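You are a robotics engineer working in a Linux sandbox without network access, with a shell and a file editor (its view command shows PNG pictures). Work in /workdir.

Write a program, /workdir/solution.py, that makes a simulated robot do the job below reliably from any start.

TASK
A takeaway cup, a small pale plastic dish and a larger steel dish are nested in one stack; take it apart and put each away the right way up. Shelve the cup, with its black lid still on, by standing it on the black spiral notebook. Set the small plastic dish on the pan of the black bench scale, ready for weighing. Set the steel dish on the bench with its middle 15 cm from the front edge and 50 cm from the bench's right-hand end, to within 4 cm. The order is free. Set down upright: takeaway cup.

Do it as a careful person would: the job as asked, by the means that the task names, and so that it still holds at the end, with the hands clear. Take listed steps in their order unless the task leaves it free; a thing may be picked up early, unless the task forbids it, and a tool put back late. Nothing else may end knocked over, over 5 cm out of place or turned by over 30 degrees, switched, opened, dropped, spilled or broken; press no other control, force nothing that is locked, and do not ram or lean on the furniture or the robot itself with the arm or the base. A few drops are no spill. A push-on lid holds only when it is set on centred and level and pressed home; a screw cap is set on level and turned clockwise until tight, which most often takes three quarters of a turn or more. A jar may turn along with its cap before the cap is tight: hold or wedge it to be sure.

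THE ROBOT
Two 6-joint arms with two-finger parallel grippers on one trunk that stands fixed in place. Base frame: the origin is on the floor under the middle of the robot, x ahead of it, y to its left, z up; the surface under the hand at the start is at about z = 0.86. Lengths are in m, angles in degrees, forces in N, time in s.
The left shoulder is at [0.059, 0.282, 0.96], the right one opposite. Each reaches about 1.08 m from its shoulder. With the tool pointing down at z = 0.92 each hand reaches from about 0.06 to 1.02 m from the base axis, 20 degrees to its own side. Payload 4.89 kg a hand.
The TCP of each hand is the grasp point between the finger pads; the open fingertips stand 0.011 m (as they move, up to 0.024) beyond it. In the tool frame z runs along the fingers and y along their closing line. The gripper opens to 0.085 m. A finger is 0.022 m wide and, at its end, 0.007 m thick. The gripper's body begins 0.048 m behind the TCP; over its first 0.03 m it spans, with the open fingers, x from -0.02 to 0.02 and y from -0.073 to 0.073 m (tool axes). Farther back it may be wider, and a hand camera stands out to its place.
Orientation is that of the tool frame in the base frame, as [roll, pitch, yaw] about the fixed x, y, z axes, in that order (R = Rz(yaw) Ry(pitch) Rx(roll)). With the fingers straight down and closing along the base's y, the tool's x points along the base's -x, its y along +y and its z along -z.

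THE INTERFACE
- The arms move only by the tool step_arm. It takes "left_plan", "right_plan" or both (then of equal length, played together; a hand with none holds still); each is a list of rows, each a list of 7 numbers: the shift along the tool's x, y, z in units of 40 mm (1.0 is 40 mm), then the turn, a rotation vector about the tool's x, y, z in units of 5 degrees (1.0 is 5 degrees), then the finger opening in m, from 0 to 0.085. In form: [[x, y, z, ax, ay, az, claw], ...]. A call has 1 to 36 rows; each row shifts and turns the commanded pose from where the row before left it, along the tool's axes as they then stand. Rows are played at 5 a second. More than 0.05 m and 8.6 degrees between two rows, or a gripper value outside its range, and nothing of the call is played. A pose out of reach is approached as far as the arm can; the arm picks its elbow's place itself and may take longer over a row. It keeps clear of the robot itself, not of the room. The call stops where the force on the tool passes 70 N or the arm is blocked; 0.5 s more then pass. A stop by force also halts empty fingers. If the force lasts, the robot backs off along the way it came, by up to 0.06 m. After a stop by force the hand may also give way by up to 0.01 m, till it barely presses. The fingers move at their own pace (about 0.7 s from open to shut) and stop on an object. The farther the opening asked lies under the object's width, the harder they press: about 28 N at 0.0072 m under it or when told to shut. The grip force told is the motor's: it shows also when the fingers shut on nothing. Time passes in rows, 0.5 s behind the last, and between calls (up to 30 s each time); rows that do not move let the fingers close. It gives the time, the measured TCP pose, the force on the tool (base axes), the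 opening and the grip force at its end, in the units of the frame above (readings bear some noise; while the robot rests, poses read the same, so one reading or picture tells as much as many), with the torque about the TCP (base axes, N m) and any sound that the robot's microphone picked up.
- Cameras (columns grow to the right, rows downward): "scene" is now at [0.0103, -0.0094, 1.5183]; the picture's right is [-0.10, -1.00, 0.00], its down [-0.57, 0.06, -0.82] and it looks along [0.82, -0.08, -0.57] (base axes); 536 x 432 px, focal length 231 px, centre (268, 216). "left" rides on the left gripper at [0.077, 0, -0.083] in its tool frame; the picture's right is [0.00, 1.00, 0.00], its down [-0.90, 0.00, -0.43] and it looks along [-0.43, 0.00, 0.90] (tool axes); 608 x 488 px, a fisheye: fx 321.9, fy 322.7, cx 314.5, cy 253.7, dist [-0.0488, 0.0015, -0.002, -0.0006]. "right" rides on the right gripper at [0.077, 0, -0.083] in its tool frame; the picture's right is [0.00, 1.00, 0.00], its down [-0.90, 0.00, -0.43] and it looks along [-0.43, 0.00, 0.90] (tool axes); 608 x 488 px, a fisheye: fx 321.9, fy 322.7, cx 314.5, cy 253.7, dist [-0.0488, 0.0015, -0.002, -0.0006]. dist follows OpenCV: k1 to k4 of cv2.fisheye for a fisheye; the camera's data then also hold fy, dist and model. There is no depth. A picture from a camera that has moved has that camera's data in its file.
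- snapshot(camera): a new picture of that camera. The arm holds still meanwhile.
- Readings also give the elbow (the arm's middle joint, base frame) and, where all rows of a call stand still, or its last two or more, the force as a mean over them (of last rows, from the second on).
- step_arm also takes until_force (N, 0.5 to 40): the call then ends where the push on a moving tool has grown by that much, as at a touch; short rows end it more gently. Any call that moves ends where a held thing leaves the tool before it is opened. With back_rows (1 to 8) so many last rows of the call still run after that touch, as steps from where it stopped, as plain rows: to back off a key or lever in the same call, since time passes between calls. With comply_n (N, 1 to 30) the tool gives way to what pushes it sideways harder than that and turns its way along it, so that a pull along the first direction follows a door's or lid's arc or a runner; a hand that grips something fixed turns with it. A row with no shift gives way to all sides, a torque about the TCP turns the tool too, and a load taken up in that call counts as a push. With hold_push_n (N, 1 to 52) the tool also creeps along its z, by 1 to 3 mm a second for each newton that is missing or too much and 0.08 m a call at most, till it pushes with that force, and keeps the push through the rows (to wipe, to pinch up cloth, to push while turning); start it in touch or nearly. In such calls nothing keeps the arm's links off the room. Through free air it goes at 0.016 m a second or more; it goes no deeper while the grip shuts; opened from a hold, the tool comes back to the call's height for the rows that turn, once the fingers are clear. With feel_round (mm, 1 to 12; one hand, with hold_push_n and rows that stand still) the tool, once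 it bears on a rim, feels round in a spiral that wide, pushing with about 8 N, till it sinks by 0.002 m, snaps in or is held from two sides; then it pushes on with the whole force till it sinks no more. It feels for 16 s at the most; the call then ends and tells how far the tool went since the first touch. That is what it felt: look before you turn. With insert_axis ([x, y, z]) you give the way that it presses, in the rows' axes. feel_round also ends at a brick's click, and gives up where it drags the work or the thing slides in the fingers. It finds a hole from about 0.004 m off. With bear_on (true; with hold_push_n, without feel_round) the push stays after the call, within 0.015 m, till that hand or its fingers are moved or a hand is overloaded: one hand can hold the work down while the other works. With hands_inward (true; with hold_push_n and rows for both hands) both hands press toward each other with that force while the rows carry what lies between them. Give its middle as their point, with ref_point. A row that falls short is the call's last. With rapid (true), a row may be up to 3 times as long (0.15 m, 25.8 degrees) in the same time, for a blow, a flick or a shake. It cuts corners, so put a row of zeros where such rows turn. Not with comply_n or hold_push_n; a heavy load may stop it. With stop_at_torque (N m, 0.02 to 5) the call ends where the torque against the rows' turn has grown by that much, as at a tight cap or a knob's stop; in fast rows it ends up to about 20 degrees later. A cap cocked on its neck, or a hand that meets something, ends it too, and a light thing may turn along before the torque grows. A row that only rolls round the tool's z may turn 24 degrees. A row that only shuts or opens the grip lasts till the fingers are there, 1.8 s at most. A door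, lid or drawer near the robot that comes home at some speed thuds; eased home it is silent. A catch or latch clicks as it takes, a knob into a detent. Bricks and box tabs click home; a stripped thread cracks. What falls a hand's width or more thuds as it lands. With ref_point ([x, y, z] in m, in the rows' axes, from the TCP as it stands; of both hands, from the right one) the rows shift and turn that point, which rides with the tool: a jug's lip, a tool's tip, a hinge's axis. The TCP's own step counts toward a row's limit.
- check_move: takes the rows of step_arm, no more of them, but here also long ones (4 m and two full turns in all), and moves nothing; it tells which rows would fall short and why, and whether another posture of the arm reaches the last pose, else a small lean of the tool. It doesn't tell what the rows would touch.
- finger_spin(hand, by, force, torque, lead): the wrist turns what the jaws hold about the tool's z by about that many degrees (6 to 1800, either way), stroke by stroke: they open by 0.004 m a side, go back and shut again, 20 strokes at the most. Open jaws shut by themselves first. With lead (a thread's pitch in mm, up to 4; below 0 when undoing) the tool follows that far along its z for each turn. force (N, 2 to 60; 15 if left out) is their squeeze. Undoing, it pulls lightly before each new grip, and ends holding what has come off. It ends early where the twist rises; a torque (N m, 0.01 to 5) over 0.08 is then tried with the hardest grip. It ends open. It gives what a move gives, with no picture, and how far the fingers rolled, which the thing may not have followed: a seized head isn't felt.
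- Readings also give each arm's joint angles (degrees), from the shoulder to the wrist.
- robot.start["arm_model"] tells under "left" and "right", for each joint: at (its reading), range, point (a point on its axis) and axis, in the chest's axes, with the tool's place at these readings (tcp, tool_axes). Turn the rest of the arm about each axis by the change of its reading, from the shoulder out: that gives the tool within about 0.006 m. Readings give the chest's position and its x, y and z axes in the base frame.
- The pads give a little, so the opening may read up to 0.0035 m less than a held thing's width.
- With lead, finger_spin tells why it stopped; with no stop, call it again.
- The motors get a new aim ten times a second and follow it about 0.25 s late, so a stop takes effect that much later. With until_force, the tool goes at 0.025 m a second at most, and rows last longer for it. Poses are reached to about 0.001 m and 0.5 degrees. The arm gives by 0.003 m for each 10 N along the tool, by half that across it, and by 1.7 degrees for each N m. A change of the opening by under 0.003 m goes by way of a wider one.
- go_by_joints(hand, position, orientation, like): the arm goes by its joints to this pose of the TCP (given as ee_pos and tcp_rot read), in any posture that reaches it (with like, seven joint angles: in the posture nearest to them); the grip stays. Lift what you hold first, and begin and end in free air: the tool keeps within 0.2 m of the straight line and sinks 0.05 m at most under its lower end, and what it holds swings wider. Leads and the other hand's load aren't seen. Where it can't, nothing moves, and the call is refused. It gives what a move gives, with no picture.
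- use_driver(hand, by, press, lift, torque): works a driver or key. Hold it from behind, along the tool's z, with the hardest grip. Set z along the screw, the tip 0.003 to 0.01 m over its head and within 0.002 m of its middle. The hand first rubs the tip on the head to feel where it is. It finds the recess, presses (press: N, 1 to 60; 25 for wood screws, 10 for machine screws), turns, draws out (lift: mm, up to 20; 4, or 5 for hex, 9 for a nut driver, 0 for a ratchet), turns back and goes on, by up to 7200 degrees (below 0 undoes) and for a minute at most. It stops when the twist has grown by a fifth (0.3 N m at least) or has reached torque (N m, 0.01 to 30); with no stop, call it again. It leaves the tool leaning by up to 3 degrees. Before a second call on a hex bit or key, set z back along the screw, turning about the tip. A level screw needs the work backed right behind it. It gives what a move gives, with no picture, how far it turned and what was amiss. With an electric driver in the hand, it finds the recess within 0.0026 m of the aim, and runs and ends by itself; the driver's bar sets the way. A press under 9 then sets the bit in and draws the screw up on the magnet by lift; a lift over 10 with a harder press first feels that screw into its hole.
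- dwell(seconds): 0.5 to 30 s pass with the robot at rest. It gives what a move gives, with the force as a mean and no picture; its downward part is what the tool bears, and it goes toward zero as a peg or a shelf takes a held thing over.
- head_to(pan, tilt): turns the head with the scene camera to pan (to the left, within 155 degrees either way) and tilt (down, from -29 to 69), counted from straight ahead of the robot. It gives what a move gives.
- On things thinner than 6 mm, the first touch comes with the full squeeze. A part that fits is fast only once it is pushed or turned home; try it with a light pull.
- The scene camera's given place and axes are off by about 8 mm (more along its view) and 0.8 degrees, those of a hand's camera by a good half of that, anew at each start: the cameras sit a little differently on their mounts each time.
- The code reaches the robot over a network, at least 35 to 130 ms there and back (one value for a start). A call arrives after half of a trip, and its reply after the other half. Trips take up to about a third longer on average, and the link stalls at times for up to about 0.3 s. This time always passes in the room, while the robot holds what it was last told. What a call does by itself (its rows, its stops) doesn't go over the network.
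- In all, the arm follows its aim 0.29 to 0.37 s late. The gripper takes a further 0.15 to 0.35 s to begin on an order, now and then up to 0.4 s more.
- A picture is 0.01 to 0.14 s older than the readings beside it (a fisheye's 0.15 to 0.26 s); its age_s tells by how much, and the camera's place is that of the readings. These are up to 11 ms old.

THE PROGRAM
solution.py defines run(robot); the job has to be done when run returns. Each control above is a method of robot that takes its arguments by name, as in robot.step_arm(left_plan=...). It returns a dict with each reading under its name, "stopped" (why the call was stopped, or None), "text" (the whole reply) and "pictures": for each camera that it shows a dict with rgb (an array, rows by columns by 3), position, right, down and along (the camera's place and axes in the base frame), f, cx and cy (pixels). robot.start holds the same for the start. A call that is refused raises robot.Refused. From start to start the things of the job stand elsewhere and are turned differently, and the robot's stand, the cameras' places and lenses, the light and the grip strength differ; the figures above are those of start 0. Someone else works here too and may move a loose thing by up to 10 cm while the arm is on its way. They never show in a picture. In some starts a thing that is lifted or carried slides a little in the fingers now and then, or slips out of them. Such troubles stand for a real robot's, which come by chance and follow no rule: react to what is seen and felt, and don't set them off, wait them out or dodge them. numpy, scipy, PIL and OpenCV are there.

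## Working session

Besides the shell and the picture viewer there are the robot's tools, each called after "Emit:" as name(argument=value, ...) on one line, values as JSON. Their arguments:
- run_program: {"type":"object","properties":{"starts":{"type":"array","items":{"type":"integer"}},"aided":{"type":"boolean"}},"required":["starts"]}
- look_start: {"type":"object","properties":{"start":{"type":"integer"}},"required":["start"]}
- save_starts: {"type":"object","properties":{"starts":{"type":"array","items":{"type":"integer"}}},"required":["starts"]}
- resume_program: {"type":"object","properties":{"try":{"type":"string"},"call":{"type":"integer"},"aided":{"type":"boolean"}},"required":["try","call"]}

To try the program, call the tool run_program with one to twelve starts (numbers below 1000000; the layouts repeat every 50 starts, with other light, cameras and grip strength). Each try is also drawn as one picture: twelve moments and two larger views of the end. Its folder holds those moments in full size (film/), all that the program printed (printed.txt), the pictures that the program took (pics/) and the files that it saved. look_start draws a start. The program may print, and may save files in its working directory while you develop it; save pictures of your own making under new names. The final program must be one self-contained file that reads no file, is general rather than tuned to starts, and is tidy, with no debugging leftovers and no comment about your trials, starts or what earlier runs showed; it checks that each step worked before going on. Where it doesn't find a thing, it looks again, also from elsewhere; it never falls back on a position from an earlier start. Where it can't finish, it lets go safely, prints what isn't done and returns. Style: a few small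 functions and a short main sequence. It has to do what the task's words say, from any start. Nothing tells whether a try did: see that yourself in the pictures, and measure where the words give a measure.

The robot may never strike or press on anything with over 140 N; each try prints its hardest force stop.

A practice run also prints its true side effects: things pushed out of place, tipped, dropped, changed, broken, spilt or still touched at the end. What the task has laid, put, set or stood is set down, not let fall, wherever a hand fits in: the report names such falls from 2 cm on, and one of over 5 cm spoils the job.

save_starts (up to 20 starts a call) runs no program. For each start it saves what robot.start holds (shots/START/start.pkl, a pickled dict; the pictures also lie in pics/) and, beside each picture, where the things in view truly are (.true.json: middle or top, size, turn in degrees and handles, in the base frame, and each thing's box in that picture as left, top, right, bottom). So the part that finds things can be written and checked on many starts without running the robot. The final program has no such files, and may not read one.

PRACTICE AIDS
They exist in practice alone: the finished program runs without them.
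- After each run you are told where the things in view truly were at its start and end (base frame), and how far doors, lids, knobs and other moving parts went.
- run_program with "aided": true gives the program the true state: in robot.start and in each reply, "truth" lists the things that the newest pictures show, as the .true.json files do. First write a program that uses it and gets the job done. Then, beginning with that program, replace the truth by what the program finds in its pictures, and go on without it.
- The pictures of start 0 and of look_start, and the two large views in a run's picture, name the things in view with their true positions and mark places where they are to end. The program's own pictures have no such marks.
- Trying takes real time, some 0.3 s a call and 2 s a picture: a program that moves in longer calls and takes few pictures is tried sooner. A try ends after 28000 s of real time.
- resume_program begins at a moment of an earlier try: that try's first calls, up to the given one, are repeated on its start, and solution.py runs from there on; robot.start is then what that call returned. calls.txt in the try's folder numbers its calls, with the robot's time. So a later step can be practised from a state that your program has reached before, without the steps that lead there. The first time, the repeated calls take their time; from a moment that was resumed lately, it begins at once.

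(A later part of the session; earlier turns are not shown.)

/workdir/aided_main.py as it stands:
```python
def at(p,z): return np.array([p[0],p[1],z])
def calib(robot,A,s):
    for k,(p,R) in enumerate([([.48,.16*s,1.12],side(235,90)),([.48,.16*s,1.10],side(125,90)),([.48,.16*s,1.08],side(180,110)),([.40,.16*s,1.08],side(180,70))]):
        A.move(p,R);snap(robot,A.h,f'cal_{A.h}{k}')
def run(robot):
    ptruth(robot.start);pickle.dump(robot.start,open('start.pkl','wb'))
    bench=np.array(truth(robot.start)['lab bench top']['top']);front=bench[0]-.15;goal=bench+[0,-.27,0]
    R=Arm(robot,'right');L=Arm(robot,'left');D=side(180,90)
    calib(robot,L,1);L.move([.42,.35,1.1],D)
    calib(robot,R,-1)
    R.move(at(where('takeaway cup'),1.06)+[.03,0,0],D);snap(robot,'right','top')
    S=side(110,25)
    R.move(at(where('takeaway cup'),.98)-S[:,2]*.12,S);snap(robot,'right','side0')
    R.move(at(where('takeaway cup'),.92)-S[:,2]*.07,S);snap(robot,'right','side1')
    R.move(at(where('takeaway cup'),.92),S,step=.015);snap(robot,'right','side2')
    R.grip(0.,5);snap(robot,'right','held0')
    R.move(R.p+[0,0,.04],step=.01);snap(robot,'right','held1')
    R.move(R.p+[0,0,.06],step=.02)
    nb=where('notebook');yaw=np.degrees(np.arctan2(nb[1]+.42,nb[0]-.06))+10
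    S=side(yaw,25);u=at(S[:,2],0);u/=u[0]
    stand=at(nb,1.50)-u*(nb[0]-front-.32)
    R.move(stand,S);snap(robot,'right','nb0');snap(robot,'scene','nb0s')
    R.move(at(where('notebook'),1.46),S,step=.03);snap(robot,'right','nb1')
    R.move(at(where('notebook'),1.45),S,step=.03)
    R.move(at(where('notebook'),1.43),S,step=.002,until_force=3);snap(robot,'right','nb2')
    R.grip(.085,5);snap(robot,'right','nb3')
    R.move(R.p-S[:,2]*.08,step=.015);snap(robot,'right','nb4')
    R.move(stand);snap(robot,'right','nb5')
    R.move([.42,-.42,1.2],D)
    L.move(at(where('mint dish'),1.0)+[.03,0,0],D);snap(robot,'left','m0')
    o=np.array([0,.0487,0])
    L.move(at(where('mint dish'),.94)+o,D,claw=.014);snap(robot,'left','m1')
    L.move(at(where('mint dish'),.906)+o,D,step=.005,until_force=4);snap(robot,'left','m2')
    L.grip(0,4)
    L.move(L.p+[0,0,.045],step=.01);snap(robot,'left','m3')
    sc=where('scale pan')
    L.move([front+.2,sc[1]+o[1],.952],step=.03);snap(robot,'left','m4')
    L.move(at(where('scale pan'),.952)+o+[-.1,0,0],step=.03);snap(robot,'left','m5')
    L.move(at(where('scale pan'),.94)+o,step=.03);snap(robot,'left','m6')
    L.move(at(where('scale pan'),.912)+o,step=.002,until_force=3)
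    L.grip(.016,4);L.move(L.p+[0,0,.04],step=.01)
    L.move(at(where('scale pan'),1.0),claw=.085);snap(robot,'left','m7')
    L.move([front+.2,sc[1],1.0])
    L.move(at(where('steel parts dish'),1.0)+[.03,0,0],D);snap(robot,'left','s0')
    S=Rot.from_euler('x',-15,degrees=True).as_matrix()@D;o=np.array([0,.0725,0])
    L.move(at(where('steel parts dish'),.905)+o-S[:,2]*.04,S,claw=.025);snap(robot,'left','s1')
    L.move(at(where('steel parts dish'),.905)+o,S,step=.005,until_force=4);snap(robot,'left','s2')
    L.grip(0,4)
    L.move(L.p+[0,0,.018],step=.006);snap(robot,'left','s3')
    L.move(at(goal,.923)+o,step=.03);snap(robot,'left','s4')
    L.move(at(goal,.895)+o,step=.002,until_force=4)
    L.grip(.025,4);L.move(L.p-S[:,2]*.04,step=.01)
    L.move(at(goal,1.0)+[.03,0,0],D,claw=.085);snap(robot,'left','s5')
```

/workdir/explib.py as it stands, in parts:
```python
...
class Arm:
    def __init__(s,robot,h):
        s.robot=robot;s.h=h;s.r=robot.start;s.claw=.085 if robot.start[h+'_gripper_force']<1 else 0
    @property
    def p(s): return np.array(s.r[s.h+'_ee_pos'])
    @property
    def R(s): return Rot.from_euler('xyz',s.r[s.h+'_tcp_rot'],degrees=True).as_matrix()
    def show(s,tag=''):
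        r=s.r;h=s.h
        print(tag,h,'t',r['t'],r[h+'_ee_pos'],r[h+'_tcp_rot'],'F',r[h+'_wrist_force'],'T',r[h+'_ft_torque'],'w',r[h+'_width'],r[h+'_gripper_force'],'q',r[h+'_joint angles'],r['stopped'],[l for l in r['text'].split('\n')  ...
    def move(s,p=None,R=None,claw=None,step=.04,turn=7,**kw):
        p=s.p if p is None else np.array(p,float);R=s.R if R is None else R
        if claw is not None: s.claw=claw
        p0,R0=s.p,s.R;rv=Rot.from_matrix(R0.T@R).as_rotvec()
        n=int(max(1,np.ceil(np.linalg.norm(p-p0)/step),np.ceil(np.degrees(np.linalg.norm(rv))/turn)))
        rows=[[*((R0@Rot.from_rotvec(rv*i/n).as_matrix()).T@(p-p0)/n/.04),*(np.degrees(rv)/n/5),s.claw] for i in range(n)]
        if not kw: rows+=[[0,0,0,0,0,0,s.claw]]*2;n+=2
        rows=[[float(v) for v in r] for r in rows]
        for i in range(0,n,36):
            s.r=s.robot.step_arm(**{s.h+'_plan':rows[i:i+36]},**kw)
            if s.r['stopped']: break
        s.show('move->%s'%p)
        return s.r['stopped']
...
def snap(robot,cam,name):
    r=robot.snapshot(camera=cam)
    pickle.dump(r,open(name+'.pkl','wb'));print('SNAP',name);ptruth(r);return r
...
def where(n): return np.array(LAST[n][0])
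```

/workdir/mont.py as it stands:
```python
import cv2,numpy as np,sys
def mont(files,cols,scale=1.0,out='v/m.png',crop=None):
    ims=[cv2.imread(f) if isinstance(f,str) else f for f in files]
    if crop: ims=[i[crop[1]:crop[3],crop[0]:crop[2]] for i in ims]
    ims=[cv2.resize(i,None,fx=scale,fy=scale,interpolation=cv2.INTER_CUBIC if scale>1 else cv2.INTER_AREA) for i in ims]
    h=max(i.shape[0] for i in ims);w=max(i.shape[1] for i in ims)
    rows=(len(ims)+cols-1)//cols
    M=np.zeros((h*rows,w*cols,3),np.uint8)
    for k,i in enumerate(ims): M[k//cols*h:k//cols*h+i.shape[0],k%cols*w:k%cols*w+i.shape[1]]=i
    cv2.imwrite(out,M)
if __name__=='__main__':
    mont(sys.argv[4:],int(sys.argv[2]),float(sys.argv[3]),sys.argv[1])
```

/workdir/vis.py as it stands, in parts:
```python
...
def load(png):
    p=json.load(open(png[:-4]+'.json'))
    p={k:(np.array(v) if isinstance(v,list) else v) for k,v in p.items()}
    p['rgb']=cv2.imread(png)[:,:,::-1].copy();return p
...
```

```bash
cd /workdir; sed -n '/SNAP top/,/SNAP s0/p' runs/004_start0/printed.txt | sed -e 's/ q \[[^]]*\]//' -e 's/None \[\]//' | cut -c1-200; ls runs/004_start0/pics | grep png | tr '\n' ' '
cat > sh.py <<'E'
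import sys,pickle,cv2
from mont import mont
def pic(run,n):
    r=pickle.load(open(f'{run}/{n}.pkl','rb'));return list(r['pictures'].values())[0]
if __name__=='__main__':
    ims=[]
    for n in sys.argv[4:]:
        im=pic(sys.argv[1],n)['rgb'][:,:,::-1].copy();cv2.putText(im,n,(5,25),0,1,(0,255,0),2);ims.append(im)
    mont(ims,int(sys.argv[2]),float(sys.argv[3]),'v/a.png')
E
python sh.py runs/004_start0 4 0.75 side1 side2 held1 nb0 nb1 nb3 nb4 nb5 m0 m1 m3 m5 m6 m7 s0 s3
```

```text
SNAP top
move->[ 0.4372 -0.2222  1.0307] right t 33.9 [0.4383, -0.221, 1.031] [179.5, -65.0, 110.4] F [-0.5, 0.2, 0.5] T [-0.01, -0.02, 0.0] w 0.0852 0.0 
SNAP side0
move->[ 0.4217 -0.1796  0.9496] right t 35.8 [0.421, -0.1788, 0.9504] [179.5, -65.0, 110.5] F [-0.1, 0.9, 0.0] T [-0.01, 0.0, 0.01] w 0.0852 0.1 
SNAP side1
move->[ 0.4  -0.12  0.92] right t 38.1 [0.4002, -0.1208, 0.9196] [-179.4, -65.2, 109.5] F [0.9, -0.4, 0.5] T [-0.01, -0.04, -0.01] w 0.0852 0.1 
SNAP side2
grip right t 40.4 [0.4002, -0.1209, 0.9198] [-179.5, -65.2, 109.6] F [0.2, -0.2, 0.6] T [0.07, 0.05, 0.0] w 0.0645 27.4 
      * takeaway cup [0.399, -0.119, 0.915] -90.0 0 [0.878, 0.952]
SNAP held0
move->[ 0.4002 -0.1209  0.9598] right t 42.6 [0.3989, -0.1207, 0.9589] [-179.5, -65.2, 109.6] F [0.4, 0.3, 0.0] T [0.0, -0.01, -0.01] w 0.0645 28.2 
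      * takeaway cup [0.398, -0.119, 0.954] -90.0 0 [0.917, 0.991]
SNAP held1
move->[ 0.3989 -0.1207  1.0189] right t 44.5 [0.3997, -0.1206, 1.0192] [-179.5, -65.2, 109.6] F [0.0, -0.5, -0.9] T [-0.03, 0.01, 0.02] w 0.0645 27.6 
      * takeaway cup [0.399, -0.119, 1.014] -90.0 0 [0.977, 1.051]
move->[ 0.57   -0.3617  1.5   ] right t 48.7 [0.5715, -0.3608, 1.5017] [179.5, -64.9, 22.2] F [0.8, 1.0, -0.9] T [0.0, -0.01, 0.02] w 0.062 27.9 
      * takeaway cup [0.575, -0.359, 1.501] 179.0 2 [1.463, 1.54]
SNAP nb0
SNAP nb0s
move->[ 0.816 -0.264  1.46 ] right t 51.8 [0.8163, -0.2627, 1.458] [-180.0, -65.0, 21.7] F [-0.1, 0.8, -0.2] T [0.01, 0.01, 0.01] w 0.062 27.3 
      * takeaway cup [0.82, -0.262, 1.458] 179.0 2 [1.42, 1.496]
SNAP nb1
move->[ 0.816 -0.264  1.45 ] right t 53.3 [0.8158, -0.2649, 1.4512] [-180.0, -65.0, 21.8] F [0.0, 1.0, -0.5] T [0.06, 0.03, 0.01] w 0.062 27.6 
      * takeaway cup [0.82, -0.263, 1.451] 179.0 2 [1.413, 1.489]
move->[ 0.816 -0.264  1.43 ] right t 56.1 [0.8159, -0.2632, 1.4361] [180.0, -65.0, 21.7] F [0.3, 0.2, -0.2] T [0.0, 0.01, 0.01] w 0.062 27.2 stopped in row 11 (right hand): the force on the tool chang
      * takeaway cup [0.82, -0.262, 1.436] 179.0 1 [1.399, 1.474]
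SNAP nb2
grip right t 58.4 [0.8159, -0.2631, 1.4361] [-180.0, -65.0, 21.2] F [0.2, 0.4, 0.3] T [0.04, 0.01, 0.02] w 0.0852 0.1 
      * takeaway cup [0.819, -0.262, 1.436] 179.0 0 [1.399, 1.472]
SNAP nb3
move->[ 0.7485 -0.2899  1.4699] right t 60.9 [0.7495, -0.2906, 1.47] [180.0, -65.0, 21.3] F [-1.0, 0.3, 0.5] T [-0.01, -0.03, -0.01] w 0.0852 0.1 
SNAP nb4
move->[ 0.57   -0.3617  1.5   ] right t 63.2 [0.569, -0.3623, 1.5016] [180.0, -65.0, 21.3] F [0.2, -0.3, -0.2] T [0.03, 0.0, -0.01] w 0.0852 0.0 
SNAP nb5
move->[ 0.42 -0.42  1.2 ] right t 69.3 [0.4206, -0.4194, 1.1987] [179.8, 0.1, -179.9] F [-0.5, 1.1, -0.3] T [0.01, -0.01, -0.01] w 0.0852 0.0 
move->[ 0.43 -0.12  1.  ] left t 72.9 [0.4287, -0.1188, 0.9982] [180.0, 0.1, 179.8] F [0.0, 0.3, 0.9] T [0.02, 0.03, 0.02] w 0.0855 0.1 
SNAP m0
move->[ 0.4    -0.0713  0.94  ] left t 75.0 [0.4005, -0.0727, 0.9425] [-179.9, 0.0, -179.7] F [0.0, 0.4, 0.2] T [-0.01, 0.01, 0.03] w 0.0139 0.0 
SNAP m1
move->[ 0.4    -0.0713  0.906 ] left t 77.7 [0.3999, -0.0724, 0.9073] [-179.9, 0.0, 179.8] F [0.5, -2.6, 0.6] T [-0.03, -0.02, 0.0] w 0.0135 0.1 stopped in row 8 (left hand): the force on the tool cha
SNAP m2
grip left t 79.8 [0.4, -0.0712, 0.9072] [-179.9, 0.0, 179.8] F [0.4, 0.1, 1.1] T [0.0, -0.02, 0.02] w 0.0057 25.9 
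      * mint dish [0.4, -0.119, 0.885] -90.0 0 [0.874, 0.896]
move->[ 0.4    -0.0712  0.9522] left t 81.9 [0.4006, -0.0709, 0.952] [180.0, 0.0, 179.8] F [0.3, 0.6, -0.8] T [0.04, 0.03, 0.04] w 0.0057 26.1 
      * mint dish [0.4, -0.118, 0.93] -90.0 0 [0.919, 0.941]
SNAP m3
move->[0.45   0.1887 0.952 ] left t 85.0 [0.45, 0.1893, 0.9528] [180.0, 0.0, 179.8] F [-0.9, 0.1, -0.1] T [0.04, 0.02, 0.0] w 0.0057 26.3 
      * mint dish [0.45, 0.142, 0.93] -90.0 0 [0.919, 0.942]
SNAP m4
move->[0.655  0.1887 0.952 ] left t 87.7 [0.6525, 0.1882, 0.9517] [180.0, 0.0, 179.7] F [0.3, -1.1, -1.2] T [0.05, -0.05, 0.01] w 0.0057 26.7 
      * mint dish [0.652, 0.141, 0.929] -90.0 0 [0.918, 0.94]
SNAP m5
move->[0.755  0.1887 0.94  ] left t 89.7 [0.7559, 0.1886, 0.939] [180.0, 0.0, 179.8] F [0.7, -0.1, -1.0] T [0.04, 0.03, -0.02] w 0.0057 25.9 
      * mint dish [0.756, 0.142, 0.917] -90.0 0 [0.905, 0.928]
SNAP m6
move->[0.755  0.1887 0.912 ] left t 93.0 [0.7559, 0.1903, 0.9223] [-179.9, 0.0, 179.8] F [0.5, -0.8, 0.7] T [0.02, -0.04, -0.01] w 0.0057 26.3 stopped in row 13 (left hand): the force on the tool chan
      * mint dish [0.756, 0.143, 0.9] -90.0 0 [0.889, 0.911]
grip left t 94.8 [0.7559, 0.1903, 0.9223] [-179.9, 0.0, 179.8] F [0.5, -0.7, 0.5] T [0.03, -0.03, 0.04] w 0.0161 0.1 
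move->[0.7559 0.1903 0.9623] left t 96.9 [0.7553, 0.1904, 0.963] [-179.9, 0.0, 179.8] F [1.0, -0.2, -0.1] T [-0.03, -0.03, 0.02] w 0.0161 0.0 
move->[0.755 0.14  1.   ] left t 98.5 [0.7547, 0.1403, 0.9992] [179.9, 0.1, 179.8] F [0.4, 0.5, 0.2] T [-0.02, -0.02, -0.02] w 0.0851 0.1 
SNAP m7
move->[0.45 0.14 1.  ] left t 101.4 [0.45, 0.1379, 1.0002] [180.0, 0.1, 179.8] F [-1.1, -0.7, 0.3] T [0.03, -0.02, -0.02] w 0.0851 0.0 
move->[ 0.43 -0.12  1.  ] left t 103.9 [0.4329, -0.119, 1.0008] [179.9, 0.0, -179.6] F [0.0, 0.6, 0.2] T [0.02, 0.01, 0.0] w 0.0851 0.1 
SNAP s0
000_left.png 000_right.png 000_scene.png 002_left.png 005_left.png 007_left.png 010_left.png 014_right.png 016_right.png 019_right.png 021_right.png 023_right.png 026_right.png 028_right.png 030_right.png 033_right.png 035_right.png 039_right.png 040_scene.png 042_right.png 046_right.png 048_right.png 050_right.png 053_right.png 057_left.png 060_left.png 062_left.png 066_left.png 068_left.png 071_left.png 073_left.png 080_left.png 084_left.png 086_left.png 088_left.png 092_left.png 094_left.png 100_left.png 
```

View /workdir/v/a.png

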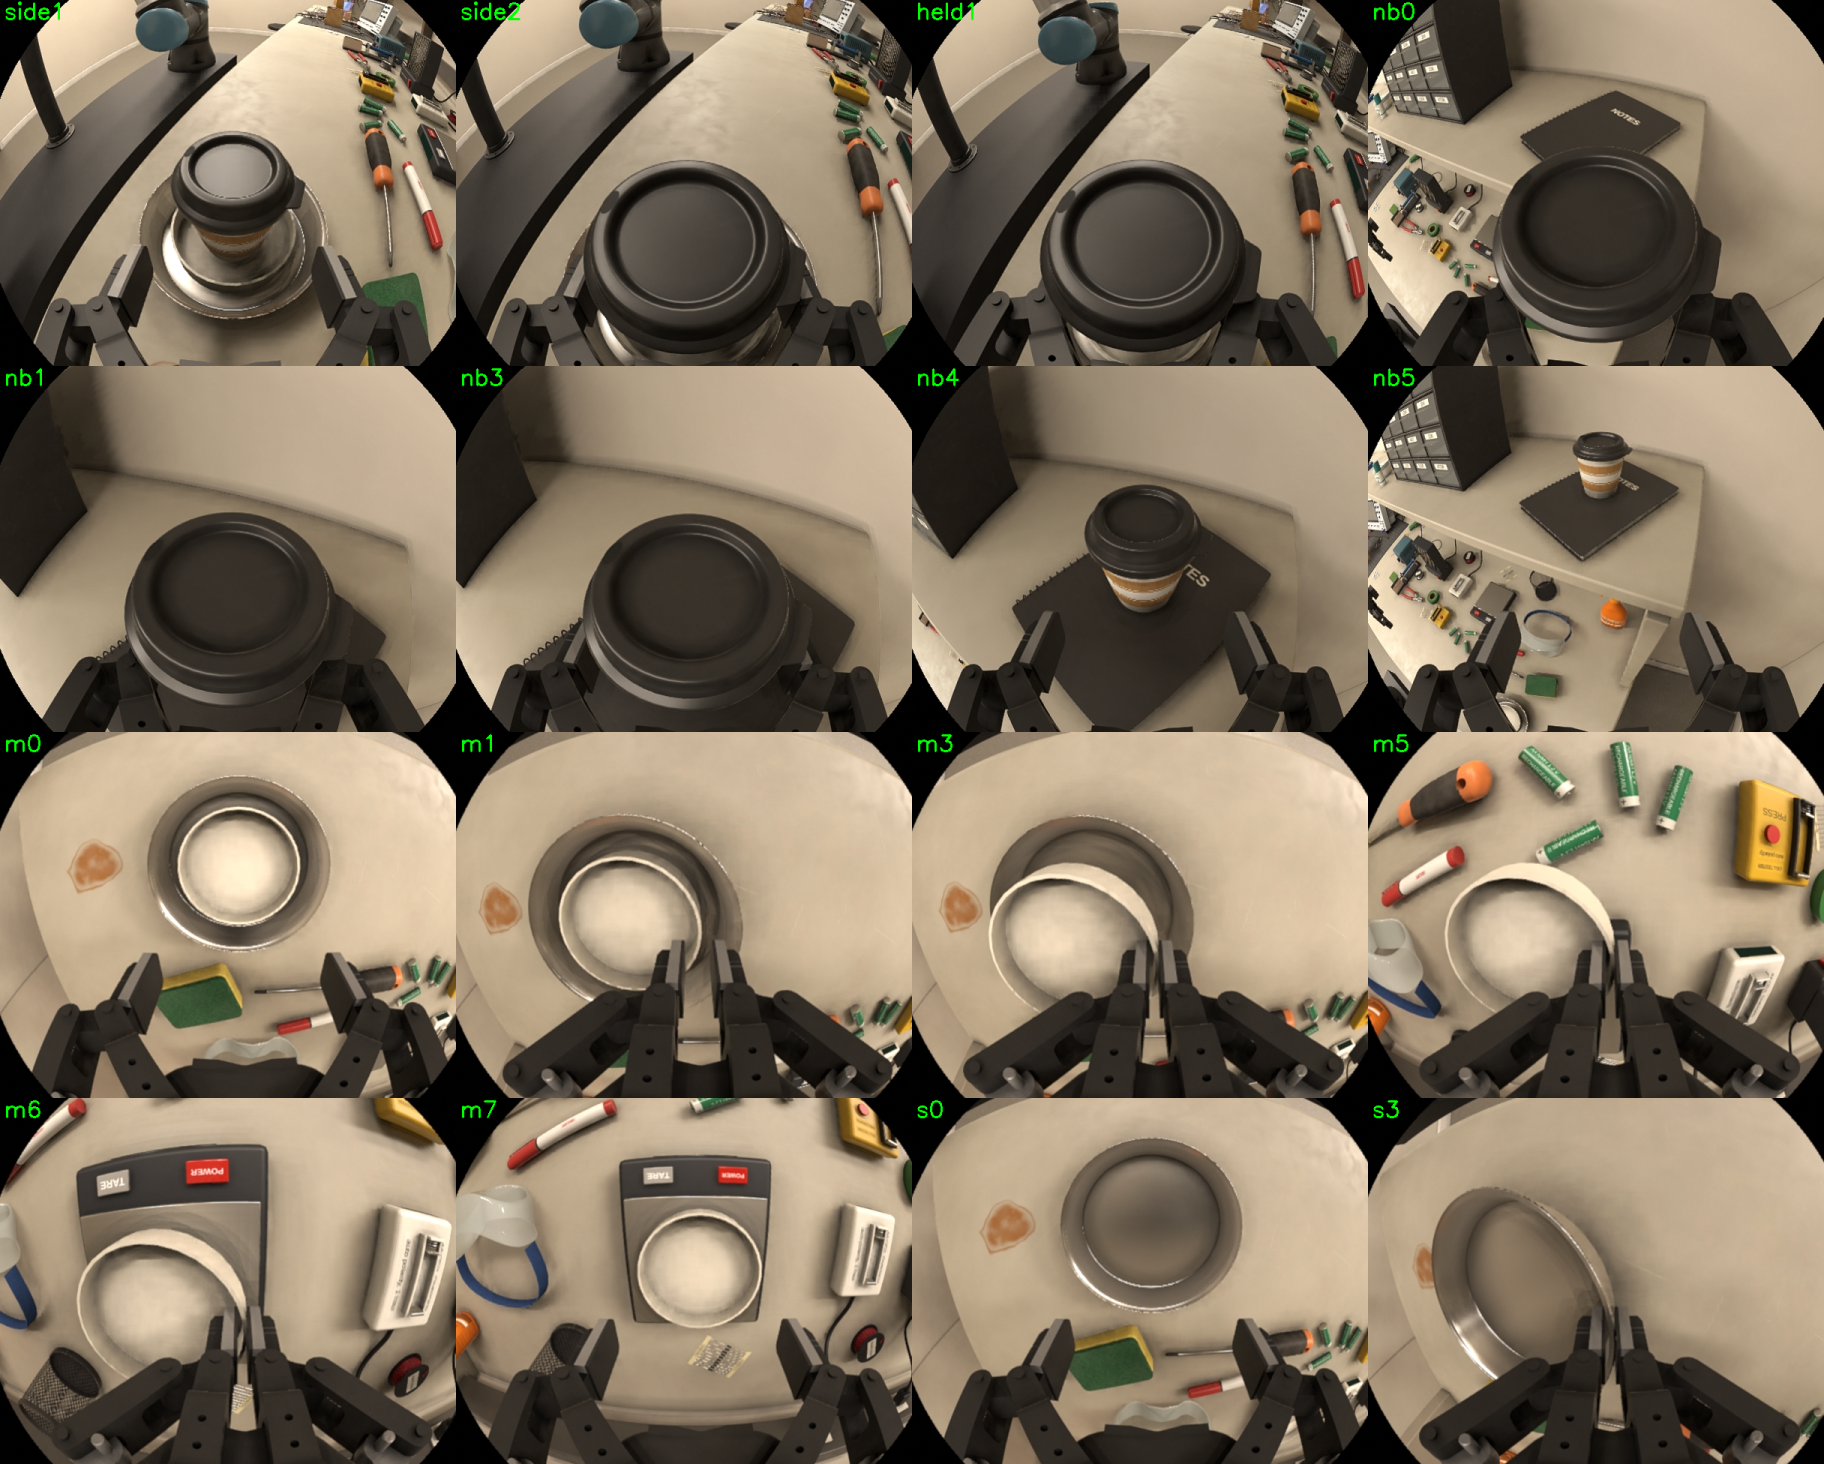

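```bash
cd /workdir; python - <<'E'
s=open('explib.py').read()
s=s.replace("""<1 else 0
""","""<1 else 0
        s.cp,s.cR=s.p,s.R
""")
s=s.replace("p=s.p if p is None else np.array(p,float);R=s.R if R is None else R","p=s.cp if p is None else np.array(p,float);R=s.cR if R is None else R")
s=s.replace("p0,R0=s.p,s.R;","p0,R0=s.cp,s.cR;")
s=s.replace("        s.show('move->%s'%p)","        s.cp,s.cR=(s.p,s.R) if s.r['stopped'] else (p,R)\n        s.show('move->%s'%p)")
s=s.replace("('t:','left'","('t:','stopped','left'")
open('explib.py','w').write(s)
s=open('aided_main.py').read()
s=s.replace("'x',-15","'x',-20").replace("claw=.014","claw=.018").replace("0,.0487,0","0,.048,0")
s=s.replace("calib(robot,L,1);L.move([.42,.35,1.1],D)","calib(robot,L,1);sc=where('scale pan');L.move([front+.25,sc[1],1.02],D);L.move(at(sc,1.02)+[-.01,0,0]);snap(robot,'left','scale');L.move([.42,.35,1.02],D)")
s=s.replace("    R.move(at(where('notebook'),1.46),S,step=.03)","    R.move(at(where('notebook'),1.465)-u*.12,S,step=.03);snap(robot,'right','nb0b')\n    R.move(at(where('notebook'),1.46),S,step=.03)")
s=s.replace(";snap(robot,'right','nb2')","").replace(";snap(robot,'right','nb3')","").replace(";snap(robot,'right','held0')","").replace(";snap(robot,'left','m4')","").replace(";snap(robot,'left','m2')","").replace(";snap(robot,'left','s2')","")
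open('aided_main.py','w').write(s)
E
cat explib.py aided_main.py > solution.py
```

```text
(no output)
```

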